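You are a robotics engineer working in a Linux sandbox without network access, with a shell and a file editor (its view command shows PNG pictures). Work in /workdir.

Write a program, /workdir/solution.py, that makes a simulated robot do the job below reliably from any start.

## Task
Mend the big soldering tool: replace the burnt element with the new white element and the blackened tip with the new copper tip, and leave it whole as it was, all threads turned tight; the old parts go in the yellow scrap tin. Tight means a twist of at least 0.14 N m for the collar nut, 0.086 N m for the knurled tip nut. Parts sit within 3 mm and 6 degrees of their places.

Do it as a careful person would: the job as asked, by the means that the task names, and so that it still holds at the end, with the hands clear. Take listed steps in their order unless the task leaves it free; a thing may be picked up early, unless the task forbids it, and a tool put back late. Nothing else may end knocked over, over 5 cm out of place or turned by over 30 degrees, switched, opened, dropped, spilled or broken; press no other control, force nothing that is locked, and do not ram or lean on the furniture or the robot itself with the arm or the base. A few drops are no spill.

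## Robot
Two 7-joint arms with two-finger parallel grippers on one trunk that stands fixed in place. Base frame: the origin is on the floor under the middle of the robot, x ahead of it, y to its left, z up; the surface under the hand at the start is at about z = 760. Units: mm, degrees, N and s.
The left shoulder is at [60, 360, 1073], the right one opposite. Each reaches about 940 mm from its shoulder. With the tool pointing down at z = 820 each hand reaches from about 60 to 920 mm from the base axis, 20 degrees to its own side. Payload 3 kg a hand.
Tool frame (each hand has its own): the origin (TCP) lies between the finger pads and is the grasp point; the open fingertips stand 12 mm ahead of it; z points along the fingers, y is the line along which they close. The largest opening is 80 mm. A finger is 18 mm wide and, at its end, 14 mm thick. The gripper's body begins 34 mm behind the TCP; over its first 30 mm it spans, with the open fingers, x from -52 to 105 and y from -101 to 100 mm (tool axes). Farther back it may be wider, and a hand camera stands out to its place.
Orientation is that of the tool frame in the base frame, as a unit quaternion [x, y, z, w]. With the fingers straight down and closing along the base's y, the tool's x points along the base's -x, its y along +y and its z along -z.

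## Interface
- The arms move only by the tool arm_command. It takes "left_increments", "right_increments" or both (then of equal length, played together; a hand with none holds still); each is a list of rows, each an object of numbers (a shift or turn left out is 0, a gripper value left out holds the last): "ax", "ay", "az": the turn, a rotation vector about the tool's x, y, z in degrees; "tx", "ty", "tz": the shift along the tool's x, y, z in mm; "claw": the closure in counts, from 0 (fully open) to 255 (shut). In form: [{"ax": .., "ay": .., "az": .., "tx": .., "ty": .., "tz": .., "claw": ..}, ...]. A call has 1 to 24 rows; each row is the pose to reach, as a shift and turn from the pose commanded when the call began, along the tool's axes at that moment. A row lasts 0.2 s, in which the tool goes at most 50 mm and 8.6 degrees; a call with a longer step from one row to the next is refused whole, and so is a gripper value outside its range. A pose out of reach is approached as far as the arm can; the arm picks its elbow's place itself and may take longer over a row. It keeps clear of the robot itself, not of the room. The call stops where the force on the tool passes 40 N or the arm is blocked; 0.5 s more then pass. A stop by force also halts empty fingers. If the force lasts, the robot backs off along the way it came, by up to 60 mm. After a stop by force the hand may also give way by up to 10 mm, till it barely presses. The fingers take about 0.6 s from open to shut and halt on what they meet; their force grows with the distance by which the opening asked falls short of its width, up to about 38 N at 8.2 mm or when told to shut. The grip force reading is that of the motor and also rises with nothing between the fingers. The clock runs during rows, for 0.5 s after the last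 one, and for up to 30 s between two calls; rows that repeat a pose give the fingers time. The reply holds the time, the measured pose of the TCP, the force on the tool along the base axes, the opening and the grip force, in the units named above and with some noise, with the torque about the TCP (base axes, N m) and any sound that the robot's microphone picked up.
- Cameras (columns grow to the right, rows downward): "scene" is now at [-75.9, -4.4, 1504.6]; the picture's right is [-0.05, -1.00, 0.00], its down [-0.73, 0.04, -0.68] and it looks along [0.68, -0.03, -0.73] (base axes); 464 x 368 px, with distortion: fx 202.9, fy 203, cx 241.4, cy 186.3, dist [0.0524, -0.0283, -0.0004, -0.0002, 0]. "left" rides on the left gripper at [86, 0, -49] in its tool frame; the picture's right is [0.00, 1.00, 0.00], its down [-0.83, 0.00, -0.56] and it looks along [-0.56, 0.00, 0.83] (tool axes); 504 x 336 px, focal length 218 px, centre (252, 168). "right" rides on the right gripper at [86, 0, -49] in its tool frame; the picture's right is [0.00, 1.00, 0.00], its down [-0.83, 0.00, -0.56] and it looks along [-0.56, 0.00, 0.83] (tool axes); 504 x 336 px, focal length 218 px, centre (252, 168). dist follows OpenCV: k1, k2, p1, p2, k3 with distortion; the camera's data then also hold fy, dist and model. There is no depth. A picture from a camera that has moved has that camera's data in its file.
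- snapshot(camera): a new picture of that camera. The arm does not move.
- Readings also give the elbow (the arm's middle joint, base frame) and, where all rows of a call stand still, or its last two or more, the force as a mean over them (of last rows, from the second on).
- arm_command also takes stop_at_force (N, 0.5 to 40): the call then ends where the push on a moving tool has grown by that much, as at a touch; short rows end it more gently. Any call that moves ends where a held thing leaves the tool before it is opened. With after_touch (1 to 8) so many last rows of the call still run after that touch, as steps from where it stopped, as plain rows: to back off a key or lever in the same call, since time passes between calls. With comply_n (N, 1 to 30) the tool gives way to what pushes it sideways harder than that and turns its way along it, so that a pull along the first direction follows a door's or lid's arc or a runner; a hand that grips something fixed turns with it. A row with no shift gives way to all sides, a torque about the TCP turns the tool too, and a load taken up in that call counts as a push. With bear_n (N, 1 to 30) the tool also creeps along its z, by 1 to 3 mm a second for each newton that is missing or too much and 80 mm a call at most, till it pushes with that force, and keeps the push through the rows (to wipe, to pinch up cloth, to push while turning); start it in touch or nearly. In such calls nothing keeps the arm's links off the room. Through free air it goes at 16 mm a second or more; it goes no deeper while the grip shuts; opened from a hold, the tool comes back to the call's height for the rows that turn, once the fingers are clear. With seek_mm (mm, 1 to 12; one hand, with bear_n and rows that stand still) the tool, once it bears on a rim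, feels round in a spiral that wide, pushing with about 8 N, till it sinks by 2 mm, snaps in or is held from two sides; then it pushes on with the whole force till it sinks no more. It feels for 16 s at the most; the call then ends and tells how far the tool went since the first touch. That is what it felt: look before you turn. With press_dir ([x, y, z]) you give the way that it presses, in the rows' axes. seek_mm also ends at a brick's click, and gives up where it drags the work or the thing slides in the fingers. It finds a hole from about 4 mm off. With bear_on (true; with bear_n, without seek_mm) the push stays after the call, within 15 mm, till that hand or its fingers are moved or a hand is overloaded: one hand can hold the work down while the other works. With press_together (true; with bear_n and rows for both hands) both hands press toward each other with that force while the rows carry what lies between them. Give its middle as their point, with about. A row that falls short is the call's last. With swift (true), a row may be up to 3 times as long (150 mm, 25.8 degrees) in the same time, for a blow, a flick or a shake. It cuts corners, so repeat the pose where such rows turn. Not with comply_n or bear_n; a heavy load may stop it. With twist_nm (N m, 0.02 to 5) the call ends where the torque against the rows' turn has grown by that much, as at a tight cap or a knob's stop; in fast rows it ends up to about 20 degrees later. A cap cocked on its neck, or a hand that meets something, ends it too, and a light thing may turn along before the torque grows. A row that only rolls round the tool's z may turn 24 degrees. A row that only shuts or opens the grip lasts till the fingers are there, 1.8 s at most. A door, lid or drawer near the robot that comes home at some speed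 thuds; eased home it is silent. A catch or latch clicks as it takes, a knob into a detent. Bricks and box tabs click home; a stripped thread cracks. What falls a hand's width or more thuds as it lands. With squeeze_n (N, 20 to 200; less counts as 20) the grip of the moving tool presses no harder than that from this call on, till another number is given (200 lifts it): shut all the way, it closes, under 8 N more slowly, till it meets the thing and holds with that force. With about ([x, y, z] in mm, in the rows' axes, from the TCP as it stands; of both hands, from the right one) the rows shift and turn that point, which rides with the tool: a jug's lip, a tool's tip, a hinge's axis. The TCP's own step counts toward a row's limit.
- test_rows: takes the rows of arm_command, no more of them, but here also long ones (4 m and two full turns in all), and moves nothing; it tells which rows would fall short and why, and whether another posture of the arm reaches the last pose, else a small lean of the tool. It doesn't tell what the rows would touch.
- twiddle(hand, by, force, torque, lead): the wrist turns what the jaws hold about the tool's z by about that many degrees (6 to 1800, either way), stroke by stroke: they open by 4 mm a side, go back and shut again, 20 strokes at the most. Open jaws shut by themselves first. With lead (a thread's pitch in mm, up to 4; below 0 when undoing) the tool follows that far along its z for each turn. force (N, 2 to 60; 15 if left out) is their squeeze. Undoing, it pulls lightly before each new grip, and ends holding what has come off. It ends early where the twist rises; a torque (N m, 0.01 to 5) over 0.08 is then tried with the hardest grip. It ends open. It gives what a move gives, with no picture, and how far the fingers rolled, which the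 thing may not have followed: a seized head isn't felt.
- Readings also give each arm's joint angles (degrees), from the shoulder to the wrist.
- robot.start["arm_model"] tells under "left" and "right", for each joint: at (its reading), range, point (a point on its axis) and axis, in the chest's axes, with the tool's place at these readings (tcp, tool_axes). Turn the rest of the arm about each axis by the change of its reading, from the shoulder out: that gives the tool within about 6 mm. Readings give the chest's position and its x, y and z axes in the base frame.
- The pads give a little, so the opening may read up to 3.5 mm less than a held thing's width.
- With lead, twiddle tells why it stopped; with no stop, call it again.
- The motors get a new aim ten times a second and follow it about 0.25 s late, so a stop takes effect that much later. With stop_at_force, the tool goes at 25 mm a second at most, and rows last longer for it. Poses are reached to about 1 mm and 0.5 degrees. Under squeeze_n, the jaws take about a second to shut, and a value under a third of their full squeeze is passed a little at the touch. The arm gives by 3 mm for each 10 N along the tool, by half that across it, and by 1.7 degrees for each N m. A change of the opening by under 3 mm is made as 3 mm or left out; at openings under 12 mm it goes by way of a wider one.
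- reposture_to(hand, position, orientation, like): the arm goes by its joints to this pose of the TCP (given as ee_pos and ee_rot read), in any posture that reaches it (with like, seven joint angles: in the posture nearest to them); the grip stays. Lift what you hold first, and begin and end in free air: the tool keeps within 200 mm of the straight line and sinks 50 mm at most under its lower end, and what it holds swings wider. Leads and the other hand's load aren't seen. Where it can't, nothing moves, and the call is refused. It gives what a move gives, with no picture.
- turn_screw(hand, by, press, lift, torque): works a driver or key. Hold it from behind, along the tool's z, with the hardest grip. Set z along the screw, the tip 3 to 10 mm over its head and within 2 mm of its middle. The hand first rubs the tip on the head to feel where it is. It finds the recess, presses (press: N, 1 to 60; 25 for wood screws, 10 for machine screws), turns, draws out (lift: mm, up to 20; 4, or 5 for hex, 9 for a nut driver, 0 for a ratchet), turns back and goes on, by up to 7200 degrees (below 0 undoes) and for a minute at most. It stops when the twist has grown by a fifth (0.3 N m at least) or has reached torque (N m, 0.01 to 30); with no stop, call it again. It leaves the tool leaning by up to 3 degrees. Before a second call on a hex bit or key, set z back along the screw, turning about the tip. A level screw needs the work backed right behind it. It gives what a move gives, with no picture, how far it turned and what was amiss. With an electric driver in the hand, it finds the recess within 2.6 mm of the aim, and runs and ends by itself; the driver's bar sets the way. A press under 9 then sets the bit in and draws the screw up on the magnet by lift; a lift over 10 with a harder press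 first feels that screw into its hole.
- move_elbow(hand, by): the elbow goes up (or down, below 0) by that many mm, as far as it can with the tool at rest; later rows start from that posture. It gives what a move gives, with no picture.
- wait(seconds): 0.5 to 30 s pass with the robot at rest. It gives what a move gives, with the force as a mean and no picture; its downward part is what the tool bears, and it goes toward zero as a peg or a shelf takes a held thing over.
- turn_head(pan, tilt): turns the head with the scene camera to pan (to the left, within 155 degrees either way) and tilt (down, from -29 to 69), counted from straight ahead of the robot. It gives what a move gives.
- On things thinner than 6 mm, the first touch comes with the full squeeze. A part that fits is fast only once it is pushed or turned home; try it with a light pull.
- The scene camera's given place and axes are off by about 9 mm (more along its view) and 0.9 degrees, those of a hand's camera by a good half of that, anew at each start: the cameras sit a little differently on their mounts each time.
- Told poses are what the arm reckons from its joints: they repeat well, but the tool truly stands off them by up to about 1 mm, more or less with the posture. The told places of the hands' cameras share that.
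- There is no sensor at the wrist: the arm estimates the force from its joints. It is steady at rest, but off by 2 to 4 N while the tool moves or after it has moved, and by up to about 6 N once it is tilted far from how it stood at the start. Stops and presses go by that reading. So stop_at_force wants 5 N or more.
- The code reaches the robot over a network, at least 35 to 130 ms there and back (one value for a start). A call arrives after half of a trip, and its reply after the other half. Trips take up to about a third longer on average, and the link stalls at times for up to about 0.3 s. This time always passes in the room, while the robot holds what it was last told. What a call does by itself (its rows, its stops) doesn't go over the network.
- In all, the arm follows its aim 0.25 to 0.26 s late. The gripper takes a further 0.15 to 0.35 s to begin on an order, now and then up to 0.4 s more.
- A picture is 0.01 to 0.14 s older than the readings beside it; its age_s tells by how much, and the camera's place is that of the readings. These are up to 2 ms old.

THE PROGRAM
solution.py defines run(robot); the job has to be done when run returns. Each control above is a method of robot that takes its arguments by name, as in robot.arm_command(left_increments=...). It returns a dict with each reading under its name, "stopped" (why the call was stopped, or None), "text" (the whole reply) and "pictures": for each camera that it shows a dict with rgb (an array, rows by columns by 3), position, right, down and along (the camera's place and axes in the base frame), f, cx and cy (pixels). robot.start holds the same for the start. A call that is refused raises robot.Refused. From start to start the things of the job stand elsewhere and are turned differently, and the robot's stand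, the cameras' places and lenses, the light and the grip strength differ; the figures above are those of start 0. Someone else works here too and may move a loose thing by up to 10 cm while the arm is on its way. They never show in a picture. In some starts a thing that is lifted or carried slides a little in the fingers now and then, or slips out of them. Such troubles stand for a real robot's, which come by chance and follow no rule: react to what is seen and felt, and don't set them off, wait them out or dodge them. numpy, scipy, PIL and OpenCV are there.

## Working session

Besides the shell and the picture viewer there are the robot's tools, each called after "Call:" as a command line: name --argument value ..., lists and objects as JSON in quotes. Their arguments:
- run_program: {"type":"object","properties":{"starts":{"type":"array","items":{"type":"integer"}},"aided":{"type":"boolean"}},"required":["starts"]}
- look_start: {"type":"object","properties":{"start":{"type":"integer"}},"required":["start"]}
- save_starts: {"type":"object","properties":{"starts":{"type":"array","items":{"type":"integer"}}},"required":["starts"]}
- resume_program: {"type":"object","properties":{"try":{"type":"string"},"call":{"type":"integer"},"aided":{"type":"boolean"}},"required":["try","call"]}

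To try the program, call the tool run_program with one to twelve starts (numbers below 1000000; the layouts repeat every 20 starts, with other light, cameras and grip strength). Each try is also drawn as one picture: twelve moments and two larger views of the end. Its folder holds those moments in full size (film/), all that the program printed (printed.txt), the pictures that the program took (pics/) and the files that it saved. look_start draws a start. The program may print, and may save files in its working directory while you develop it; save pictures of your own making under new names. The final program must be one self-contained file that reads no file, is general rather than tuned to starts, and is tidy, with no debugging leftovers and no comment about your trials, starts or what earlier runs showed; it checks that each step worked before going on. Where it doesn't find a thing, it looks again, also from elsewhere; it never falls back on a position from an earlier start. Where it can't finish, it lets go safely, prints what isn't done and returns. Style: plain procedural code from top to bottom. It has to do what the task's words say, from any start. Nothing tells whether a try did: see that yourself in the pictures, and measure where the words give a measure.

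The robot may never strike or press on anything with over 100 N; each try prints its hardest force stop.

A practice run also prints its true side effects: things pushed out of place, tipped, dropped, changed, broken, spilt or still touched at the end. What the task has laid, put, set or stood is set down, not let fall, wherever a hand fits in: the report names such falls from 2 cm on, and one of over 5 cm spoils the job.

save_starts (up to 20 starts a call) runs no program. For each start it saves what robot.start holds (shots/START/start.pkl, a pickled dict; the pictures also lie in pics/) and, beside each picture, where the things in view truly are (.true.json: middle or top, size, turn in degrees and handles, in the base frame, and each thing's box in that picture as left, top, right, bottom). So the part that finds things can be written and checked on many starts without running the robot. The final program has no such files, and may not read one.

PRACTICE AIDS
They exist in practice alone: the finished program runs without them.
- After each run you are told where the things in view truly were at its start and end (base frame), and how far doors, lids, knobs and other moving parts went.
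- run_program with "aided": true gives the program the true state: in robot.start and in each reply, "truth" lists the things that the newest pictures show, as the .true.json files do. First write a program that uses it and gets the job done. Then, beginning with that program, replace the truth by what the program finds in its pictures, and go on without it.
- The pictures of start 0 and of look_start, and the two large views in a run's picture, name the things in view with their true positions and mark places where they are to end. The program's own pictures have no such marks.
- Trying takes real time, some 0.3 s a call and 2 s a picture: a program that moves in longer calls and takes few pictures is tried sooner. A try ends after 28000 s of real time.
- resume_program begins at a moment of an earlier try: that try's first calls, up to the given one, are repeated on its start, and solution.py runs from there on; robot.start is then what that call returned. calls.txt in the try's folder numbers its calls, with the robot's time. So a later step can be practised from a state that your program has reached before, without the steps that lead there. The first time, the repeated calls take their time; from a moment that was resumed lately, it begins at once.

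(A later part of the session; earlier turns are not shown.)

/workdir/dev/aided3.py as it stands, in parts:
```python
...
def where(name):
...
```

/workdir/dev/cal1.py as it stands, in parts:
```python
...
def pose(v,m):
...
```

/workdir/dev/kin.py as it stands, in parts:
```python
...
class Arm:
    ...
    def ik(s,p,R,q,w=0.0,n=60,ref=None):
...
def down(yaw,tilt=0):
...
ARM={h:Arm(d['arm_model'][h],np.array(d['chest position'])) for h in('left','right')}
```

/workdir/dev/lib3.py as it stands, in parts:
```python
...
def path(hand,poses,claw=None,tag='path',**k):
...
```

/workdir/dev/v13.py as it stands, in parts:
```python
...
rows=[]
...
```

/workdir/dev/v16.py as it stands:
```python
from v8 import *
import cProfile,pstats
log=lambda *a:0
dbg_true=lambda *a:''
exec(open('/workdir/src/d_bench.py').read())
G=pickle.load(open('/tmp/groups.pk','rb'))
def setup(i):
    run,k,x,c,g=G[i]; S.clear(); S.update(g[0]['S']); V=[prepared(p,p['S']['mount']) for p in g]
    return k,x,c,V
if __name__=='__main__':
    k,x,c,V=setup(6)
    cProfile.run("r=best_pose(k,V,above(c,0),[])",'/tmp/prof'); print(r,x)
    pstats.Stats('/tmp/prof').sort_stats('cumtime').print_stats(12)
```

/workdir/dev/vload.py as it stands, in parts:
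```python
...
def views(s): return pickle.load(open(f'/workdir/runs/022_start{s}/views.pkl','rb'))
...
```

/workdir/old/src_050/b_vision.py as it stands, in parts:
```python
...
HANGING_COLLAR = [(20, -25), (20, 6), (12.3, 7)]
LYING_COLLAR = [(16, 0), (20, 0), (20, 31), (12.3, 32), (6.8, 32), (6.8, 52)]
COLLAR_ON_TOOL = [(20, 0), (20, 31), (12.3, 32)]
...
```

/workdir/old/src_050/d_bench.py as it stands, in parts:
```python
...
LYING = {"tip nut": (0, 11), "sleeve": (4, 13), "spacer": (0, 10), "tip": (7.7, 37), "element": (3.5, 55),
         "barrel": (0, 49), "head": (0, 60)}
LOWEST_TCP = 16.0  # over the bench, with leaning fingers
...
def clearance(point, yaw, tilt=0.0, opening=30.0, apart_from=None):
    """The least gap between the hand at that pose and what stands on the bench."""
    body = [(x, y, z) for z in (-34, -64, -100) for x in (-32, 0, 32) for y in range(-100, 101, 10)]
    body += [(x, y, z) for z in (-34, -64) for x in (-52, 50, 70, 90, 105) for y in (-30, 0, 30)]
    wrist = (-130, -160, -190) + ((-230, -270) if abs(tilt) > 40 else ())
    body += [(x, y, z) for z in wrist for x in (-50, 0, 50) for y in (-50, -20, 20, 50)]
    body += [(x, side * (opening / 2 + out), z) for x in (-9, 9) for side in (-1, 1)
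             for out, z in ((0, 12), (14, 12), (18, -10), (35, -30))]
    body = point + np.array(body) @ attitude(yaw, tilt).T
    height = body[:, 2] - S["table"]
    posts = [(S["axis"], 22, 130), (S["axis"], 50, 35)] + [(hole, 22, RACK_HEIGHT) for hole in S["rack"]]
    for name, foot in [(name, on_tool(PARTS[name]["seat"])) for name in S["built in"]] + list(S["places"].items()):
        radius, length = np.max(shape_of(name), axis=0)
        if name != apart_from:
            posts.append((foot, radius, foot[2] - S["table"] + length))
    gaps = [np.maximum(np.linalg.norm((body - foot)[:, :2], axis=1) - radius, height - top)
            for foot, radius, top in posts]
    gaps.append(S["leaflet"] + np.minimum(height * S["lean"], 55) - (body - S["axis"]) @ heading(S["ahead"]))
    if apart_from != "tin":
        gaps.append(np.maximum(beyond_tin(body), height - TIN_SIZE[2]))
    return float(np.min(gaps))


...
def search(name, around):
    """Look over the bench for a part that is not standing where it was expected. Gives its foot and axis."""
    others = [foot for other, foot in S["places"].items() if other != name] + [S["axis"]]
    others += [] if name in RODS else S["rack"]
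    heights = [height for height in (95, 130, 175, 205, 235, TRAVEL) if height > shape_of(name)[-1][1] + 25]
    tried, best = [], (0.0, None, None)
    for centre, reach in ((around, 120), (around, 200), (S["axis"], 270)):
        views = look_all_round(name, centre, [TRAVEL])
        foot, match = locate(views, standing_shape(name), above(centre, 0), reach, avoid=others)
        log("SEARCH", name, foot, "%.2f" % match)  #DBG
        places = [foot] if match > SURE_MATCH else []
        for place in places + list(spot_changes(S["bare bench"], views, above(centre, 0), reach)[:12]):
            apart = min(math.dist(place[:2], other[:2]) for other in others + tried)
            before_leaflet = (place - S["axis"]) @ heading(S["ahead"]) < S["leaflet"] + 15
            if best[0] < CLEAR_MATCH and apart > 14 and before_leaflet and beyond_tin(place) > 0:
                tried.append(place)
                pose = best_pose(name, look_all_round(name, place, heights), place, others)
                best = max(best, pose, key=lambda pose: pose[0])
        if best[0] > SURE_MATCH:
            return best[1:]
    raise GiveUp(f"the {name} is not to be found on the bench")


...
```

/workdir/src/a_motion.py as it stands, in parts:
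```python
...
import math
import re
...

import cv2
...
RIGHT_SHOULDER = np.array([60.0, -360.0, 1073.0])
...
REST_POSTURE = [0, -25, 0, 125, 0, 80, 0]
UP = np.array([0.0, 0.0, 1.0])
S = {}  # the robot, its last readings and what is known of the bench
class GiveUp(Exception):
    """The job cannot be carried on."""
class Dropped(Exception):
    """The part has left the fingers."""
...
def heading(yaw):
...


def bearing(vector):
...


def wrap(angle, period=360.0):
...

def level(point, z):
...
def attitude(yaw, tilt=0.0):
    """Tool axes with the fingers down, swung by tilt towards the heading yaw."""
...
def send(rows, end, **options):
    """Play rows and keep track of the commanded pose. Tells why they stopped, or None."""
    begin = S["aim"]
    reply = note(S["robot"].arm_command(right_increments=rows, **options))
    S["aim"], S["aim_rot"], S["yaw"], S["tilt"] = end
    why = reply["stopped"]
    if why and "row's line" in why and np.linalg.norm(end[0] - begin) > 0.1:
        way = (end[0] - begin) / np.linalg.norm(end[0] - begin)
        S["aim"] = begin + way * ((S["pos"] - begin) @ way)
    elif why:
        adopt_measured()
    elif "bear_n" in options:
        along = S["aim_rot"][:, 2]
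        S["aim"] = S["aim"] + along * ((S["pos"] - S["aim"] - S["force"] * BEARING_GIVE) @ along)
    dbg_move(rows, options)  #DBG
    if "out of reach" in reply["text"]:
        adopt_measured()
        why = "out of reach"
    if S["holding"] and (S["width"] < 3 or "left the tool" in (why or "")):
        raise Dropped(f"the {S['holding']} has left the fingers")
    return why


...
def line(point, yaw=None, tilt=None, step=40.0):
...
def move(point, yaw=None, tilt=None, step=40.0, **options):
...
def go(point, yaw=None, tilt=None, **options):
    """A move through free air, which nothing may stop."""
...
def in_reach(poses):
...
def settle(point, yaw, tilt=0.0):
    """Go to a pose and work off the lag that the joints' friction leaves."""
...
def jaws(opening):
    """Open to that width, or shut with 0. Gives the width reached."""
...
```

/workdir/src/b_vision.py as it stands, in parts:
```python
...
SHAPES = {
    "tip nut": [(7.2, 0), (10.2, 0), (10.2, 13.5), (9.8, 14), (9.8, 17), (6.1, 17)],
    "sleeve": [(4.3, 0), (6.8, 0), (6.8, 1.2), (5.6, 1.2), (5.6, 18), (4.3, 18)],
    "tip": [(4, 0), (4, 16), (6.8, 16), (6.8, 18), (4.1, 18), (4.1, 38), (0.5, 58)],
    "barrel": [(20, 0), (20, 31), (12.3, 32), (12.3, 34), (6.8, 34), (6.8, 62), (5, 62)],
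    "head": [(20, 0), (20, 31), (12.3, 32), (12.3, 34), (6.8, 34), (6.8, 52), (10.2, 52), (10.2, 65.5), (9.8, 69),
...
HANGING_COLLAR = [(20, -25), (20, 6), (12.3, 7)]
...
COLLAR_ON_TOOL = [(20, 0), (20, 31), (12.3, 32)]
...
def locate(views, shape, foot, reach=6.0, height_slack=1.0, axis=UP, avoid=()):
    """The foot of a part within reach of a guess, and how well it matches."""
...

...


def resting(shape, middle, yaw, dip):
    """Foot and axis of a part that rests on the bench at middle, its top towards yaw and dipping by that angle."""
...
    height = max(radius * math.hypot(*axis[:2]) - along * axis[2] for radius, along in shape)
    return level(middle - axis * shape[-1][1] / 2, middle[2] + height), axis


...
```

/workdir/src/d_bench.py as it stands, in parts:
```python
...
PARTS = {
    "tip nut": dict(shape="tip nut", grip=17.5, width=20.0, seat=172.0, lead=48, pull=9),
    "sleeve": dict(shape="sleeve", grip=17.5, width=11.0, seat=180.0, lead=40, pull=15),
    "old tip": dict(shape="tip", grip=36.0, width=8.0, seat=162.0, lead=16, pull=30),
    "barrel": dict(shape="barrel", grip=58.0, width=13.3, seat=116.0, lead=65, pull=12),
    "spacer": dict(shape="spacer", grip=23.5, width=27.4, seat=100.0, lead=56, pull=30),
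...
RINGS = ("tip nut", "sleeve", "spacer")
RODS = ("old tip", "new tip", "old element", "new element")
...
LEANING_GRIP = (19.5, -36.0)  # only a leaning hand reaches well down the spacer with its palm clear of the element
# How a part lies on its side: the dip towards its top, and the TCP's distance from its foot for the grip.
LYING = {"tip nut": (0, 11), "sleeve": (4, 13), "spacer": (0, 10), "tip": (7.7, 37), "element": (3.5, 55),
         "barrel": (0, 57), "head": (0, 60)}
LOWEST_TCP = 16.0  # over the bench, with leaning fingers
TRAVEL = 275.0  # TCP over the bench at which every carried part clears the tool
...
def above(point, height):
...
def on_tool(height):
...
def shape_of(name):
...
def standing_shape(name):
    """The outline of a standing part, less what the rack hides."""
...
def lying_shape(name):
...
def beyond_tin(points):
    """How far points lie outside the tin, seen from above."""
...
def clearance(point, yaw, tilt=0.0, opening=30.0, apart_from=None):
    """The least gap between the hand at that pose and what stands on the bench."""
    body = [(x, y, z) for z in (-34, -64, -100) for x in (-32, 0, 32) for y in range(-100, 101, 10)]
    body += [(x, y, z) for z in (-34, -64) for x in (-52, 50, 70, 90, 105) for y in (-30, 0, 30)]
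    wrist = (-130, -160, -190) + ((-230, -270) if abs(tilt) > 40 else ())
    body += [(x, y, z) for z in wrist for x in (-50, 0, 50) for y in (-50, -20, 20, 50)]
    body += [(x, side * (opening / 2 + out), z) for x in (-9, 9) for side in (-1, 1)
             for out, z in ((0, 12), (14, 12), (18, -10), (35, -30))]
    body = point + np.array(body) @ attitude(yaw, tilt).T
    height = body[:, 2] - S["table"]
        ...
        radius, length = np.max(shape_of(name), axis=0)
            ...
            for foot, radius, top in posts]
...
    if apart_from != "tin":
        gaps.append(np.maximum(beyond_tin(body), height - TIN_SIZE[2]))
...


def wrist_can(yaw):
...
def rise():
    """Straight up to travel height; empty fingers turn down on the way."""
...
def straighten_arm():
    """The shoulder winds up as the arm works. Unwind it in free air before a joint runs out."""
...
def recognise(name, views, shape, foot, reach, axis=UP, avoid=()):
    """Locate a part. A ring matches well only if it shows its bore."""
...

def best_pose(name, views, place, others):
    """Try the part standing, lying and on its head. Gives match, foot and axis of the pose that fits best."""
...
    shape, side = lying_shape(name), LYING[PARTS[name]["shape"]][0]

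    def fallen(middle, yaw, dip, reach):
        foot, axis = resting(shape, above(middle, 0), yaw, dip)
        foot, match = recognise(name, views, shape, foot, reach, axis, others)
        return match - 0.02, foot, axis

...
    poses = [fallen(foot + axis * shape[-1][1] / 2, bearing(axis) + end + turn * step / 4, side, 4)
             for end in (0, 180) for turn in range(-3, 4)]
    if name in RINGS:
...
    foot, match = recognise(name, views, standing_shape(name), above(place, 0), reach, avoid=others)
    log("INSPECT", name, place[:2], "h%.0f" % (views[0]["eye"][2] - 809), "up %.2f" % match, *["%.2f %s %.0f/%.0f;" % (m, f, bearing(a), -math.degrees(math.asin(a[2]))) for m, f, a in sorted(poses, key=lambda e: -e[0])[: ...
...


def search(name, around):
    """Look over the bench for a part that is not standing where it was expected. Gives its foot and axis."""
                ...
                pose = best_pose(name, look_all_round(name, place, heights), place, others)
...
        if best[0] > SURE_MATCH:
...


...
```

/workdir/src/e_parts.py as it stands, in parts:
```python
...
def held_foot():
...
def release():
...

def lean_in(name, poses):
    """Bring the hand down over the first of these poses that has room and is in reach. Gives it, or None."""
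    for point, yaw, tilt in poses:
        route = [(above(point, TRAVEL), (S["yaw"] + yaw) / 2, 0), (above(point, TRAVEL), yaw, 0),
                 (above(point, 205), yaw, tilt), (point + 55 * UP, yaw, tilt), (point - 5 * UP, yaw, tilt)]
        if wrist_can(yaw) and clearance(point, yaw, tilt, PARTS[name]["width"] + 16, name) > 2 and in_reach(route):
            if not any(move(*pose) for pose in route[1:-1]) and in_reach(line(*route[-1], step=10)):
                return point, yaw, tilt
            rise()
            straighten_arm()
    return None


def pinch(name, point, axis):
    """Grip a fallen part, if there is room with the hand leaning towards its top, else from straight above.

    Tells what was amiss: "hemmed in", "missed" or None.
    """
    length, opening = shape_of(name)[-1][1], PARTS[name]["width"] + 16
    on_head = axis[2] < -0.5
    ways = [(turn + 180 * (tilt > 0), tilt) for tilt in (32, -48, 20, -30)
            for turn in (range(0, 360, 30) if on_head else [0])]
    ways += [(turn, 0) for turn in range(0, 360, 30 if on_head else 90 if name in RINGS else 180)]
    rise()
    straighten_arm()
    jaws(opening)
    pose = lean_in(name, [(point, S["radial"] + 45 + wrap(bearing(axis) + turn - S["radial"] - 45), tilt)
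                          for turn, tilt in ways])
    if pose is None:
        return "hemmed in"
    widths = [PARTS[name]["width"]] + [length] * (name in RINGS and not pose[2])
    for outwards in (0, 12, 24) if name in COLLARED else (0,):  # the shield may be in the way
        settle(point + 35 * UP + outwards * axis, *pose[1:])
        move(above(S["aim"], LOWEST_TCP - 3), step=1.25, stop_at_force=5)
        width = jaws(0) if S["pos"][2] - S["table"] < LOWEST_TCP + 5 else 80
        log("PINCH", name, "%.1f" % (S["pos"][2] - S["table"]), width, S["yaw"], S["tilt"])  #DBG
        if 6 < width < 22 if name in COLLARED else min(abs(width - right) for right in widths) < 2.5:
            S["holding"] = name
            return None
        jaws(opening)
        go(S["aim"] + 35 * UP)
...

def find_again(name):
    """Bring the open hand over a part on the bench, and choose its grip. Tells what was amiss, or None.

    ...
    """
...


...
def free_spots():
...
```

```bash
cd /workdir; cp -r src old/src_050
python3 - <<'E'
import re
def sub(f,a,b,n=1):
    s=open(f).read(); assert s.count(a)>=1,(f,a); 
    if n==1: assert s.count(a)==1,(f,a,s.count(a))
    open(f,'w').write(s.replace(a,b))
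B,D,P,J='src/b_vision.py','src/d_bench.py','src/e_parts.py','src/f_job.py'
sub(B,'LYING_COLLAR = [(16, 0), (20, 0), (20, 31), (12.3, 32), (6.8, 32), (6.8, 52)]','LYING_COLLAR = [(16, 0), (20, 0), (20, 31), (12.3, 32)]\nFREE_ENDS = {"barrel": [(6.8, 53), (6.8, 62), (4.5, 62)], "head": SHAPES["head"][5:]}')
sub(B,'''def resting(shape, middle, yaw, dip):
    """Foot and axis of a part that rests on the bench at middle, its top towards yaw and dipping by that angle."""
    axis = math.cos(math.radians(dip)) * heading(yaw) - math.sin(math.radians(dip)) * UP
''','''def dipping(yaw, dip):
    return math.cos(math.radians(dip)) * heading(yaw) - math.sin(math.radians(dip)) * UP


def resting(shape, middle, yaw, dip):
    """Foot and axis of a part that rests on the bench at middle, its top towards yaw and dipping by that angle."""
    axis = dipping(yaw, dip)
''')
sub(D,'RODS = ("old tip", "new tip", "old element", "new element")\n','RODS = ("old tip", "new tip", "old element", "new element")\nCOLLARED = ("barrel", "head")\n')
for f in (D,P): sub(f,'("barrel", "head")','COLLARED',0)
sub(D,'COLLARED = COLLARED','COLLARED = ("barrel", "head")')
sub(D,'"barrel": (0, 49)','"barrel": (0, 57)')
sub(D,'''    gaps.append(S["leaflet"] + np.minimum(height * S["lean"], 55) - (body - S["axis"]) @ heading(S["ahead"]))
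''','''    behind = np.where((body - S["axis"]) @ heading(S["ahead"] + 90) * S["rack side"] > 100, 55, 150)
    gaps.append(S["leaflet"] + np.minimum(height * S["lean"], behind) - (body - S["axis"]) @ heading(S["ahead"]))
''')
s=open(D).read()
a=s.index('def best_pose'); b=s.index('def search')
s=s[:a]+'''def best_pose(name, views, place, others):
    """Try the part standing, lying and on its head. Gives match, foot and axis of the pose that fits best."""
    step, reach = (15, 21) if name in RINGS else (6 if name in RODS else 12, 35)
    shape, side = lying_shape(name), LYING[PARTS[name]["shape"]][0]

    def fallen(middle, yaw, dip, reach):
        foot, axis = resting(shape, above(middle, 0), yaw, dip)
        foot, match = recognise(name, views, shape, foot, reach, axis, others)
        return match - 0.02, foot, axis

    yaws = range(0, 180 if name in COLLARED else 360, step)
    _, foot, axis = max((fallen(place, yaw, side, reach) for yaw in yaws), key=itemgetter(0))
    poses = [fallen(foot + axis * shape[-1][1] / 2, bearing(axis) + end + turn * step / 4, side, 4)
             for end in (0, 180) for turn in range(-3, 4)]
    if name in RINGS:
        poses.append(fallen(place, 0, 90, reach))
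    if name in COLLARED:  # the collar looks alike both ways and the barrel slides in it: go by the end that sticks out
        match, foot, axis = max(poses, key=itemgetter(0))
        ways = [(dipping(bearing(axis) + end, dip), 14 + dip / 2) for end in (0, 180) for dip in (2, 10)]
        ends = [locate(views, FREE_ENDS[name], above(foot + 16 * axis - 15 * way, height), 12, 3, way)
                for way, height in ways]
        poses = [(0.63 * (match + seen), end, way) for (end, seen), (way, _) in zip(ends, ways)]
    foot, match = recognise(name, views, standing_shape(name), above(place, 0), reach, avoid=others)
    log("INSPECT", name, place[:2], "h%.0f" % (views[0]["eye"][2] - 809), "up %.2f" % match, *["%.2f %s %.0f/%.0f;" % (m, f, bearing(a), -math.degrees(math.asin(a[2]))) for m, f, a in sorted(poses, key=lambda e: -e[0])[:1]], dbg_true(name, 0))  #DBG
    return max(poses + [(match, foot, UP)], key=itemgetter(0))


'''+s[b:]
s=s.replace('best = max(best, pose, key=lambda pose: pose[0])','best = max(best, pose, key=itemgetter(0))')
open(D,'w').write(s)
sub('src/a_motion.py','import re\n','import re\nfrom operator import itemgetter\n')
sub('src/a_motion.py','        raise Dropped\n','        raise Dropped(f"the {S[\'holding\']} has left the fingers")\n')
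E
cd dev; cat > v18.py <<'E'
from v16 import *
for i in map(int,sys.argv[1:]):
    k,x,c,V=setup(i); t=time.time(); m,foot,axis=best_pose(k,V,above(c,0),[])
    print(i,k,'%.2f'%m,foot+axis*shape_of(k)[-1][1]/2-x['centre'],'%.0f/%.0f'%(bearing(axis),math.degrees(math.acos(axis[2]))),'true',x['yaw'],x['tilt'],'%.0fs'%(time.time()-t),flush=True)
E
(python3 v18.py 0 1 2 3 4 5 6 7 > /tmp/a.txt & python3 v18.py 12 13 14 15 16 17 18 19 20 > /tmp/b.txt; wait); cat /tmp/a.txt /tmp/b.txt
```

```text
0 barrel 0.37 [-1.95  1.9   0.09] -15/100 true -99.0 99 10s
1 barrel 0.36 [-1.85 -1.22  0.19] 84/92 true -5.0 92 9s
2 spacer 0.48 [-1.3   0.22 -0.1 ] 0/0 true -147.0 0 3s
3 new tip 0.43 [-1.48 -0.45  0.5 ] 0/0 true -66.0 0 30s
4 barrel 0.32 [ 2.  -3.3  0.5] 0/0 true -164.0 0 9s
5 spacer 0.36 [-0.52 -0.35  0.4 ] -53/90 true -142.0 90 2s
6 barrel 0.37 [-3.09 -0.32  4.72] -21/100 true -110.0 93 9s
7 new tip 0.27 [-0.73  0.28  0.47] 148/98 true -116.0 96 31s
12 spacer 0.47 [-16.5   25.33 -16.  ] 0/180 true -176.0 80 3s
13 spacer 0.36 [ 0.55 -0.15  1.12] 124/90 true 35.0 90 2s
14 barrel 0.37 [1.95 0.86 1.84] -102/92 true 164.0 93 9s
15 barrel 0.36 [-1.2  -0.59 -0.21] 54/92 true -34.0 92 9s
16 barrel 0.39 [ 0.44  1.05 -0.91] -12/100 true -108.0 101 9s
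17 barrel 0.26 [ 2.43 -5.05  0.04] 0/0 true 146.0 152 9s
18 spacer 0.51 [-0.62 -0.3   1.01] 0/0 true 137.0 0 3s
19 barrel 0.37 [-2.5  -0.62  1.32] -6/92 true -91.0 92 9s
20 spacer 0.41 [-0.55 -1.35  1.51] 135/90 true 44.0 90 2s
```

```bash
cd /workdir/dev; python3 v13.py 12 17 7 8
```

```text
(no output)
```

View /tmp/m.png

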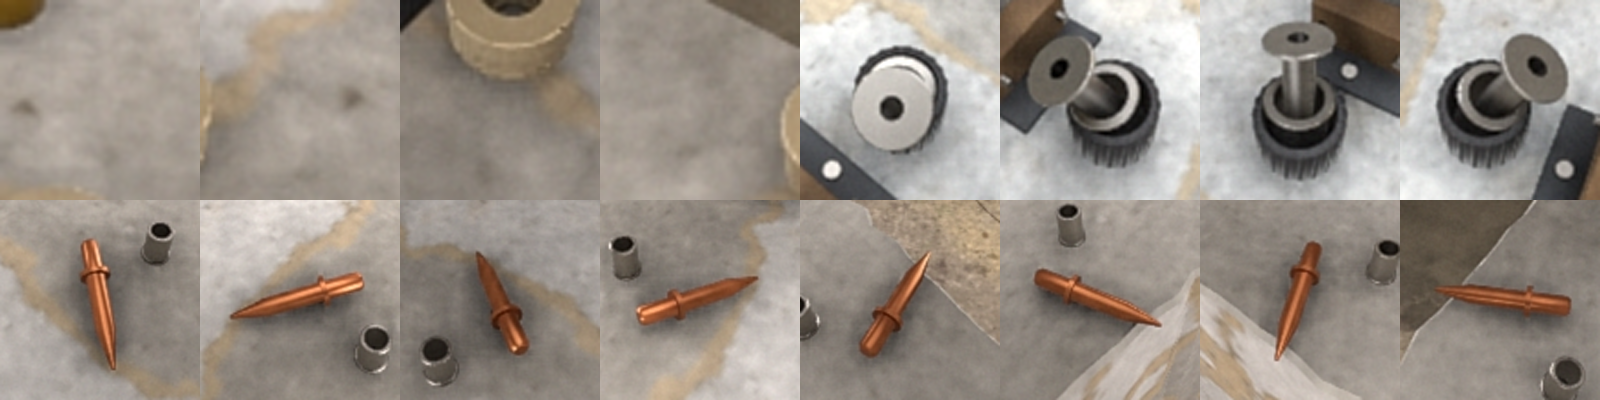

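```bash
cd /workdir; python3 - <<'E'
P='src/e_parts.py'
s=open(P).read()
a=s.index('def lean_in'); b=s.index('def find_again')
s=s[:a]+'''def lean_in(name, poses):
    """Bring the hand down over the first of these poses that has room and is in reach. Gives it, or None."""
    for point, yaw, tilt in poses:
        route = [(above(point, TRAVEL), (S["yaw"] + yaw) / 2, 0), (above(point, TRAVEL), yaw, 0),
                 (above(point, 205), yaw, tilt), (point + 55 * UP, yaw, tilt), (point - 5 * UP, yaw, tilt)]
        if wrist_can(yaw) and clearance(point, yaw, tilt, PARTS[name]["width"] + 16, name) > 4 and in_reach(route):
            if not any(move(*pose) for pose in route[1:-1]) and in_reach(line(*route[-1], step=10)):
                return point, yaw, tilt
            rise()
            straighten_arm()
    return None


def pinches(name, axis):
    """The turns and tilts of the hand for gripping a fallen part, best first: leaning towards its top."""
    leaning = [(180 * (tilt > 0), tilt) for tilt in (32, -48, 20, -30)]
    upright = [(turn, 0) for turn in (180, 0, 90, 270)[:4 if name in RINGS else 2]]
    askew = range(0, 360, 30) if axis[2] < -0.5 else (0, 12, -12) + (25, -25) * (name not in COLLARED)
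    return [(S["radial"] + 45 + wrap(bearing(axis) + turn + off - S["radial"] - 45), tilt)
            for ways in (leaning, upright) for off in askew for turn, tilt in ways]


def pinch(name, point, axis):
    """Grip a fallen part. Tells what was amiss: "hemmed in", "missed" or None."""
    opening = PARTS[name]["width"] + 16
    rise()
    straighten_arm()
    jaws(opening)
    pose = lean_in(name, [(point, yaw, tilt) for yaw, tilt in pinches(name, axis)])
    if pose is None:
        return "hemmed in"
    widths = [PARTS[name]["width"]] + [shape_of(name)[-1][1]] * (name in RINGS and not pose[2])
    settle(point + 35 * UP, *pose[1:])
    move(above(S["aim"], LOWEST_TCP - 3), step=1.25, stop_at_force=5)
    width = jaws(0) if S["pos"][2] - S["table"] < LOWEST_TCP + 5 else 80
    log("PINCH", name, "%.1f" % (S["pos"][2] - S["table"]), width, S["yaw"], S["tilt"], "axis %.0f" % bearing(axis))  #DBG
    if min(abs(width - right) for right in widths) < 2.5:
        S["holding"] = name
        return None
    jaws(opening)
    go(S["aim"] + 35 * UP)
    rise()
    return "missed"


def stand_up(name, foot, axis):
    """Take up a fallen part, lean the hand the other way and set the part down. Tells what was amiss, or None.

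    A part on its head comes to lie on its side; one that the hand could not lean to is only laid on a free spot.
    """
    shape, along = lying_shape(name), LYING[PARTS[name]["shape"]][1]
    point = foot + along * axis
    trouble = pinch(name, above(point, LOWEST_TCP), axis)
    if trouble:
        return trouble
    dip = -math.degrees(math.asin(axis[2]))
    axis = dipping(bearing(axis) + wrap(S["yaw"] - bearing(axis), 90), dip)  # the jaws have turned it straight
    turn = math.copysign(90 + dip, round(heading(S["yaw"]) @ axis) or -S["tilt"])
    tilt = np.clip(S["tilt"] + turn, *((-48, 32) if name in RINGS else (-75, 45)))
    rights = abs(tilt - S["tilt"]) > (83 if name in RODS else 60)
    tilt = tilt if rights else S["tilt"]
    swing = attitude(S["yaw"], tilt) @ S["rot"].T
    middle, axis = swing @ (point + axis * (shape[-1][1] / 2 - along) - S["pos"]), swing @ axis
    under = resting(shape, np.zeros(3), 0, -math.degrees(math.asin(axis[2])))[0][2] + axis[2] * shape[-1][1] / 2
    S["held foot"] = attitude(S["yaw"], tilt).T @ (middle - under * UP)
    S["grip"] = (max(under - middle[2], LOWEST_TCP), 0.0)
    yaws = [S["radial"] + turn for turn in (90, 60, 120, -90, -60, 30, 150, 0, -30)]
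    if not rights:  # a heading from which it can be taken with a leaning hand
        yaws = [S["radial"] + wrap(S["yaw"] - bearing(axis) + turn) for turn in (-90, -60, -30, 0, 30, 60, 90)]
    go(S["aim"] + 40 * UP, step=5)
    rise()
    S["places"].pop(name)
    spots = [*filter(is_free, S["rack"] if rights and name in RODS else []), *free_spots()]
    if lean_in(name, [(above(spot, S["grip"][0]) - level(attitude(yaw, tilt) @ S["held foot"], 0), yaw, tilt)
                      for spot in spots for yaw in yaws]) is None:
        raise GiveUp(f"there is no room to stand the {name} up")
    move(S["aim"] - 85 * UP, step=1.25, stop_at_force=5)
    log("STOOD", name, "%.1f %.1f" % (S["pos"][2] - S["table"], S["grip"][0]), S["pos"][:2], "%.0f %.0f" % (S["yaw"], tilt), dbg_true(name, held_foot()))  #DBG
    S["places"][name] = above(held_foot(), 0)
    release()
    go(S["aim"] + 60 * UP, step=10)
    rise()
    return None


'''+s[b:]
open(P,'w').write(s)
E
cd dev; cat > v19.py <<'E'
from v16 import *
exec(open('/workdir/src/e_parts.py').read())
import kin
A=kin.ARM['right']
def reach(p,yaw,tilt):
    q=np.array(REST_POSTURE,float)
    for pp,y,t in ((above(p,TRAVEL),(yaw+S['radial'])/2,0),(above(p,TRAVEL),yaw,0),(above(p,205),yaw,tilt),(p,yaw,tilt)):
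        q,e=A.ik(pp,attitude(y,t),q,w=0.15,n=22)
    return e<0.01
def lay(ax):
    setup(6); d=np.r_[ax,0]-level(S['axis'],0)
    for k in ('axis','tin'): S[k]=S[k]+d
    S['rack']=[h+d for h in S['rack']]; S['places']={n:p+d for n,p in S['places'].items() if n in RODS}; S['radial']=bearing(S['axis']-RIGHT_SHOULDER)
    S['built in']={'new element','spacer'}
def uv(u,v): return on_tool(0)+u*heading(S['ahead'])-v*heading(S['ahead']+90)
if __name__=='__main__':
  for ax in ((566,-141),(450,-50),(636,-141),(450,-150)):
    lay(ax); print(ax,'radial %.0f ahead %.0f'%(S['radial'],S['ahead']))
    for u,v in ((-60,180),(-15,170),(45,170),(-30,125)):
        o=[]
        for top in range(-180,180,30):
            a=heading(S['ahead']+top); p=above(uv(u,v)+40*a,16); ok=''
            for ch,(yaw,tilt) in zip('AbCd',pinches('barrel',a)[:4]):
                if wrist_can(yaw) and clearance(p,yaw,tilt,29,'barrel')>4 and reach(p,yaw,tilt): ok+=ch
            yaw,tilt=pinches('barrel',a)[12]
            if wrist_can(yaw) and clearance(p,yaw,tilt,29,'barrel')>4 and reach(p,yaw,tilt): ok+='V'
            o.append('%d:%-5s'%(top,ok))
        print('  ',(u,v),*o,flush=True)
E
time python3 v19.py
```

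```text
(566, -141) radial 23 ahead 0
   (-60, 180) -180:CV    -150:CV    -120:ACV   -90:ACV   -60:AbCdV -30:ACdV  0:ACdV  30:d     60:      90:      120:dV    150:AbdV 
   (-15, 170) -180:CV    -150:ACV   -120:ACV   -90:ACV   -60:ACdV  -30:dV    0:dV    30:      60:      90:      120:V     150:bdV  
   (45, 170) -180:ACdV  -150:ACV   -120:ACV   -90:      -60:      -30:      0:      30:      60:      90:      120:V     150:V    
   (-30, 125) -180:CdV   -150:ACV   -120:ACV   -90:ACV   -60:AbCdV -30:dV    0:V     30:      60:      90:      120:      150:     
(450, -50) radial 38 ahead 0
   (-60, 180) -180:dV    -150:dV    -120:ACV   -90:ACV   -60:ACV   -30:ACdV  0:ACdV  30:ACdV  60:      90:      120:d     150:AbCdV
   (-15, 170) -180:CdV   -150:CV    -120:ACV   -90:ACV   -60:ACV   -30:dV    0:dV    30:V     60:      90:      120:      150:AbCdV
   (45, 170) -180:CdV   -150:CV    -120:ACV   -90:      -60:      -30:      0:      30:      60:      90:      120:      150:V    
   (-30, 125) -180:CdV   -150:CV    -120:CV    -90:ACV   -60:ACV   -30:dV    0:V     30:      60:      90:      120:      150:     
(636, -141) radial 21 ahead 0
   (-60, 180) -180:CV    -150:ACV   -120:ACV   -90:ACV   -60:AbCdV -30:ACdV  0:ACdV  30:d     60:      90:      120:CdV   150:bCdV 
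   (-15, 170) -180:ACdV  -150:ACV   -120:ACV   -90:ACV   -60:ACdV  -30:dV    0:dV    30:      60:      90:      120:CV    150:bCdV 
   (45, 170) -180:ACdV  -150:ACV   -120:ACV   -90:      -60:      -30:      0:      30:      60:      90:      120:V     150:V    
   (-30, 125) -180:ACdV  -150:ACV   -120:ACV   -90:ACV   -60:AbCdV -30:dV    0:V     30:      60:      90:      120:      150:     
(450, -150) radial 28 ahead 0
   (-60, 180) -180:V     -150:V     -120:ACV   -90:ACV   -60:AbCdV -30:ACdV  0:ACdV  30:d     60:      90:      120:ACdV  150:bdV  
   (-15, 170) -180:dV    -150:CV    -120:ACV   -90:ACV   -60:ACdV  -30:dV    0:dV    30:      60:      90:      120:CV    150:AbCdV
   (45, 170) -180:CV    -150:CV    -120:ACV   -90:      -60:      -30:      0:      30:      60:      90:      120:V     150:V    
   (-30, 125) -180:V     -150:V     -120:ACV   -90:ACV   -60:AbCdV -30:dV    0:V     30:      60:      90:      120:      150:     
real	0m8.501s
user	0m8.607s
sys	0m0.096s
```

```bash
cd /workdir/dev; cat > v20.py <<'E'
from v19 import *
C='/tmp/lay.pk'
if not os.path.exists(C):
    L={}
    for run in '041_start100 041_start101 041_start102 041_start103 041_start105 041_start108 041_start111 041_start113 044_start164'.split():
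        f=open(f'/workdir/runs/{run}/views.pk','rb')
        for _ in range(30): p=pickle.load(f)
        L[int(run.split('start')[1])%20]=p['S']
    pickle.dump(L,open(C,'wb'))
L=pickle.load(open(C,'rb'))
def lay(k):
    S.clear(); S.update(L[k]); S['places']={n:p for n,p in S['places'].items() if n in RODS}; S['built in']={'new element','spacer'}; S.setdefault('lean',0.73)
if __name__=='__main__':
  for k in L:
    lay(k); print(k,S['axis'][:2],'radial %.0f ahead %.0f'%(S['radial'],S['ahead']),S['rack side'],S['lean'])
    for u,v in ((-60,180),(-15,170)):
        o=[]
        for top in range(-180,180,30):
            a=heading(S['ahead']+top); p=above(uv(u,v)+40*a,16); ok=''
            for ch,(yaw,tilt) in zip('AbCd',pinches('barrel',a)[:4]):
                if wrist_can(yaw) and clearance(p,yaw,tilt,29,'barrel')>4 and reach(p,yaw,tilt): ok+=ch
            for ch,(yaw,tilt) in zip('Vw',pinches('barrel',a)[12:14]):
                if wrist_can(yaw) and clearance(p,yaw,tilt,29,'barrel')>4 and reach(p,yaw,tilt): ok+=ch
            o.append('%d:%-6s'%(top,ok))
        print('  ',(u,v),*o,flush=True)
E
time python3 v20.py
```

```text
0 [ 566.1 -142.5] radial 23 ahead -45 1.0 0.5755935277722726Traceback (most recent call last):
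  File "/workdir/dev/v20.py", line 21, in <module>
    if wrist_can(yaw) and clearance(p,yaw,tilt,29,'barrel')>4 and reach(p,yaw,tilt): ok+=ch
                          ~~~~~~~~~^^^^^^^^^^^^^^^^^^^^^^^^
  File "<string>", line 89, in clearance
KeyError: 'rack'

real	0m0.595s
user	0m0.686s
sys	0m0.093s
```

```bash
cd /workdir/dev; sed -i "s/S.setdefault('lean',0.73)/S['rack']=[S['places']['new element']+h*(S['places']['new tip']-S['places']['new element']) for h in range(4)]/" v20.py; time python3 v20.py
```

```text
Traceback (most recent call last):
  File "/workdir/dev/v20.py", line 15, in <module>
    lay(k); print(k,S['axis'][:2],'radial %.0f ahead %.0f'%(S['radial'],S['ahead']),S['rack side'],S['lean'])
    ~~~^^^
  File "/workdir/dev/v20.py", line 12, in lay
    S.clear(); S.update(L[k]); S['places']={n:p for n,p in S['places'].items() if n in RODS}; S['built in']={'new element','spacer'}; S['rack']=[S['places']['new element']+h*(S['places']['new tip']-S['places']['new element']) for h in range(4)]
                                                                                                                                                 ~~~~~~~~~~~^^^^^^^^^^^^^^^
KeyError: 'new element'

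real	0m0.464s
user	0m0.617s
sys	0m0.048s
```

```bash
cd /workdir/dev; python3 - <<'E'
s=open('v20.py').read()
s=s.replace("for _ in range(30): p=pickle.load(f)","p=pickle.load(f)\n        while 'new element' not in p['S']['places'] or not p['S'].get('rack'):\n            p=pickle.load(f)\n            if 'new element' in p['S']['places']: break")
open('v20.py','w').write(s)
E
rm /tmp/lay.pk; time python3 v20.py
```

```text
0 [ 566.1 -142.5] radial 23 ahead -45 1.0 0.5755935277722726
   (-60, 180) -180:AbCdVw -150:AbCdVw -120:dVw    -90:CV     -60:ACV    -30:ACV    0:ACdVw  30:ACdVw  60:Vw     90:w      120:dw     150:bdw   
   (-15, 170) -180:AbCdVw -150:bCdVw  -120:CVw    -90:CV     -60:ACV    -30:V      0:dVw    30:Vw     60:Vw     90:w      120:w      150:bdw   
1 [494.4 -71.6] radial 34 ahead -45 1.0 0.5758796609479704
   (-60, 180) -180:AbCdVw -150:AbCdVw -120:dVw    -90:V      -60:CV     -30:ACV    0:ACdVw  30:ACdVw  60:Vw     90:w      120:dw     150:bdw   
   (-15, 170) -180:AbCdVw -150:AbCdVw -120:dVw    -90:V      -60:ACV    -30:V      0:dVw    30:Vw     60:Vw     90:w      120:w      150:bdw   
2 [449.9 -51.3] radial 38 ahead -0 1.0 0.5787703599740526
   (-60, 180) -180:dVw    -150:dVw    -120:ACV    -90:ACV    -60:ACV    -30:ACdVw  0:ACdVw  30:ACdVw  60:w      90:w      120:dw     150:AbCdVw
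   (-15, 170) -180:CdVw   -150:CVw    -120:ACV    -90:ACV    -60:ACV    -30:dVw    0:dVw    30:Vw     60:w      90:w      120:w      150:AbCdVw
3 [ 637.  -141.5] radial 21 ahead -45 1.0 0.5801720874811384
   (-60, 180) -180:AbdVw  -150:AbCdVw -120:CVw    -90:CV     -60:ACV    -30:ACV    0:ACdVw  30:ACdVw  60:Vw     90:w      120:dw     150:bdw   
   (-15, 170) -180:AbdVw  -150:AbdVw  -120:CVw    -90:ACV    -60:ACV    -30:V      0:dVw    30:Vw     60:Vw     90:w      120:w      150:bdw   
5 [531.1 -35.7] radial 35 ahead -45 1.0 0.5801363514239569
   (-60, 180) -180:AbCdVw -150:AbCdVw -120:Vw     -90:CV     -60:ACV    -30:ACV    0:ACdVw  30:ACdVw  60:Vw     90:w      120:dw     150:bdw   
   (-15, 170) -180:AbCdVw -150:AbCdVw -120:CVw    -90:CV     -60:ACV    -30:V      0:dVw    30:Vw     60:Vw     90:w      120:w      150:bdw   
8 [ 449.7 -150.8] radial 28 ahead 0 1.0 0.5756917506773499
   (-60, 180) -180:Vw     -150:V      -120:ACV    -90:ACV    -60:AbCdVw -30:ACdVw  0:ACdVw  30:dw     60:w      90:w      120:ACdVw  150:bdVw  
   (-15, 170) -180:dVw    -150:CV     -120:ACV    -90:ACV    -60:ACdVw  -30:dVw    0:dVw    30:w      60:w      90:w      120:CVw    150:AbCdVw
11 [ 530.5 -178.2] radial 21 ahead -45 1.0 0.5808418238784361
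   (-60, 180) -180:AbCdVw -150:dVw    -120:w      -90:V      -60:ACV    -30:ACV    0:ACdVw  30:ACdVw  60:Vw     90:w      120:dw     150:bdw   
   (-15, 170) -180:AbCdVw -150:bdVw   -120:dVw    -90:CV     -60:ACV    -30:V      0:dVw    30:Vw     60:Vw     90:w      120:w      150:bdw   
13 [564.9 -71.3] radial 30 ahead -45 1.0 0.5770141904844871
   (-60, 180) -180:AbCdVw -150:AbCdVw -120:Vw     -90:V      -60:ACV    -30:ACV    0:ACdVw  30:ACdVw  60:Vw     90:w      120:dw     150:bdw   
   (-15, 170) -180:AbCdVw -150:AbCdVw -120:CVw    -90:CV     -60:ACV    -30:V      0:dVw    30:Vw     60:Vw     90:w      120:w      150:bdw   
4 [ 601.1 -106.9] radial 25 ahead -45 1.0 0.5812561167472057
   (-60, 180) -180:AbCdVw -150:AbCdVw -120:CVw    -90:CV     -60:ACV    -30:ACV    0:ACdVw  30:ACdVw  60:Vw     90:w      120:dw     150:bdw   
   (-15, 170) -180:AbdVw  -150:AbCdVw -120:CVw    -90:CV     -60:ACV    -30:V      0:dVw    30:Vw     60:Vw     90:w      120:w      150:bdw   
real	0m14.269s
user	0m14.418s
sys	0m0.056s
```

```bash
cd /workdir/dev; cat > v21.py <<'E'
from v20 import *
from scipy.ndimage import gaussian_filter
name=sys.argv[1]; lay(13)
if name!='barrel': S['built in']={'new element','spacer','barrel'}
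us=np.arange(-300,301,20); vs=np.arange(-300,461,20); R=np.zeros((len(us),len(vs)))
for i,u in enumerate(us):
  for j,v in enumerate(vs):
    if not(-145<u<100 and v<232) : continue
    c=uv(u,v); n=0
    if beyond_tin(c)<12 or math.hypot(u,v)<50: continue
    for top in range(0,360,60):
        a=heading(top+7*i+11*j); p=above(c+(35*a if name=='barrel' else 0),16)
        n+=any(wrist_can(y) and clearance(p,y,t,PARTS[name]['width']+16,name)>4 for y,t in pinches(name,a))
    R[i,j]=n/6
P=gaussian_filter(R,55/20) if name=='barrel' else .5*gaussian_filter(R,25/20)+.5*gaussian_filter(R,100/20)
I=(us>=-140)&(us<=100); J=(vs>=-200)&(vs<=240)
print(name); print('     '+' '.join('%4d'%v for v in vs[J]))
for M in (R,P):
    for u,r in zip(us[I][::-1],M[I][::-1][:,J]): print('%4d '%u+' '.join('%4d'%(100*x) for x in r))
    print()
E
(python3 v21.py barrel > /tmp/a.txt & python3 v21.py "tip nut" > /tmp/b.txt; wait); cat /tmp/a.txt /tmp/b.txt
```

```text
barrel
     -200 -180 -160 -140 -120 -100  -80  -60  -40  -20    0   20   40   60   80  100  120  140  160  180  200  220  240
 100    0    0    0    0    0    0    0    0    0    0    0    0    0    0    0    0    0    0    0    0    0    0    0
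  80    0    0    0    0    0    0    0    0    0    0    0    0    0    0    0   33   33   33   16   33   33   33    0
  60    0    0    0    0    0    0    0    0    0    0    0    0    0   16    0   33   16   33   33   33   33   33    0
  40    0    0    0    0    0    0    0    0    0    0    0    0    0   33   50   33   50   50   66   66   66   33    0
  20    0   16   16    0    0    0    0    0    0    0    0    0    0   33   33   33   66  100   83   66   66   83    0
   0    0    0    0    0    0    0    0    0    0    0    0    0    0   33   66   66   83  100  100  100  100  100    0
 -20    0    0    0    0    0    0    0    0    0    0    0    0    0   33   50   50   66  100  100  100  100  100    0
 -40    0    0    0    0    0    0    0   16   16    0    0    0   33   50   50   50   66  100  100  100  100  100    0
 -60    0    0    0    0    0    0    0   16   50   33   33   33   50   50   50   66   83  100  100  100  100  100    0
 -80    0    0    0    0    0    0   16   16   50   50   50   50   50   50   83   83  100  100  100  100  100  100    0
-100    0    0    0    0    0    0   50   50   83   66   66   66   83  100  100  100  100  100  100  100  100  100    0
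-120   50   33   33   33   50   50   50  100  100  100  100  100  100  100  100  100  100  100  100  100  100  100    0
-140   50   50   50   50   50   50   66  100  100  100  100  100  100  100  100  100  100  100  100  100  100  100    0

 100    4    2    1    0    0    0    0    0    0    1    2    3    5    7   10   12   15   16   16   16   14   11    8
  80    6    3    2    1    0    0    0    0    1    1    3    5    8   11   15   19   22   24   24   23   21   17   13
  60    8    5    3    1    1    0    0    1    1    3    5    7   11   16   21   26   30   33   34   32   29   24   18
  40   11    7    4    2    1    1    1    2    3    4    7   11   15   21   28   34   39   43   44   42   37   31   23
  20   13    8    5    3    2    2    3    4    5    7   10   15   20   27   35   42   48   52   53   51   45   37   28
   0   16   10    6    4    4    4    5    7    9   11   15   20   26   34   42   50   56   61   62   59   52   43   32
 -20   18   12    8    6    6    7    8   11   14   17   21   26   33   41   49   57   63   67   68   65   58   47   36
 -40   20   14   10    8    9   10   13   16   20   24   28   34   40   47   55   63   69   72   73   69   61   50   37
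 -60   22   16   12   11   12   15   18   23   27   31   36   41   47   54   60   67   72   75   75   70   62   51   38
 -80   24   18   15   14   16   19   23   28   33   38   42   47   52   58   63   68   72   74   73   69   60   49   37
-100   25   20   17   17   19   22   27   32   37   42   46   50   54   58   63   66   69   70   69   64   56   45   34
-120   25   20   18   18   20   24   28   33   38   42   45   49   52   55   58   60   62   62   60   56   49   40   30
-140   22   19   17   17   19   22   26   30   34   38   40   43   45   47   49   51   51   51   49   45   40   32   24

tip nut
     -200 -180 -160 -140 -120 -100  -80  -60  -40  -20    0   20   40   60   80  100  120  140  160  180  200  220  240
 100    0    0    0    0    0    0    0    0    0    0    0    0    0    0    0    0    0    0    0    0    0    0    0
  80    0    0    0    0    0    0    0    0    0    0    0    0    0    0    0   16   16   33   33   33   33   33    0
  60    0    0    0    0    0    0    0    0    0    0    0    0    0    0  100   66  100  100  100  100  100  100    0
  40    0    0    0    0    0    0    0    0    0    0    0    0    0    0   33   83  100  100  100  100  100  100    0
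  20    0    0    0    0    0    0    0    0    0    0    0    0    0    0  100  100  100  100  100  100  100  100    0
   0    0    0    0    0    0    0    0    0    0    0    0    0    0    0  100  100  100  100  100  100  100  100    0
 -20    0    0    0    0    0    0    0    0    0    0    0    0    0    0  100  100  100  100  100  100  100  100    0
 -40    0    0    0    0    0    0    0    0    0    0    0    0    0   33  100  100  100  100  100  100  100  100    0
 -60    0    0    0    0    0    0    0    0    0    0    0    0   33  100  100  100  100  100  100  100  100  100    0
 -80    0    0    0    0    0    0   66  100  100   83   83  100  100  100  100  100  100  100  100  100  100  100    0
-100    0    0    0    0    0    0  100  100  100  100  100  100  100  100  100  100  100  100  100  100  100  100    0
-120   66   33   33   33    0  100  100  100  100  100  100  100  100  100  100  100  100  100  100  100  100  100    0
-140  100  100  100  100  100  100  100  100  100  100  100  100  100  100  100  100  100  100  100  100  100  100    0

 100    7    5    4    4    3    3    3    3    4    4    5    6    8   10   13   16   18   20   20   20   18   15   11
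  80    9    7    5    5    4    4    4    4    5    6    7    8   11   15   22   28   32   34   35   35   32   25   17
  60   11    8    7    6    5    5    5    5    6    7    8   10   14   22   32   42   48   51   52   51   47   37   23
  40   12    9    8    7    6    6    6    7    7    9   10   12   17   27   41   53   60   63   64   62   57   45   28
  20   14   11    9    8    8    7    7    8    9   10   12   14   20   31   47   60   67   69   69   67   61   48   30
   0   16   12   10    9    9    9    9   10   11   12   14   16   23   36   52   65   70   72   71   69   63   50   32
 -20   19   14   12   11   10   10   11   12   13   14   16   20   27   41   57   68   72   73   72   70   64   51   32
 -40   20   15   13   12   12   13   15   17   18   20   22   26   35   48   62   70   73   74   73   71   65   51   32
 -60   21   16   14   13   14   17   23   27   30   32   34   39   47   57   67   72   74   74   73   71   64   51   32
 -80   24   18   16   16   18   25   34   42   46   47   49   53   59   65   70   73   73   73   72   70   64   50   32
-100   31   25   22   22   25   34   45   53   57   58   60   62   65   68   70   71   71   71   70   68   62   48   30
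-120   39   33   30   30   33   40   49   55   57   59   60   61   63   64   65   65   65   65   64   62   56   44   28
-140   38   34   32   32   33   38   42   45   46   47   48   49   50   51   52   52   52   51   50   49   44   35   22
```

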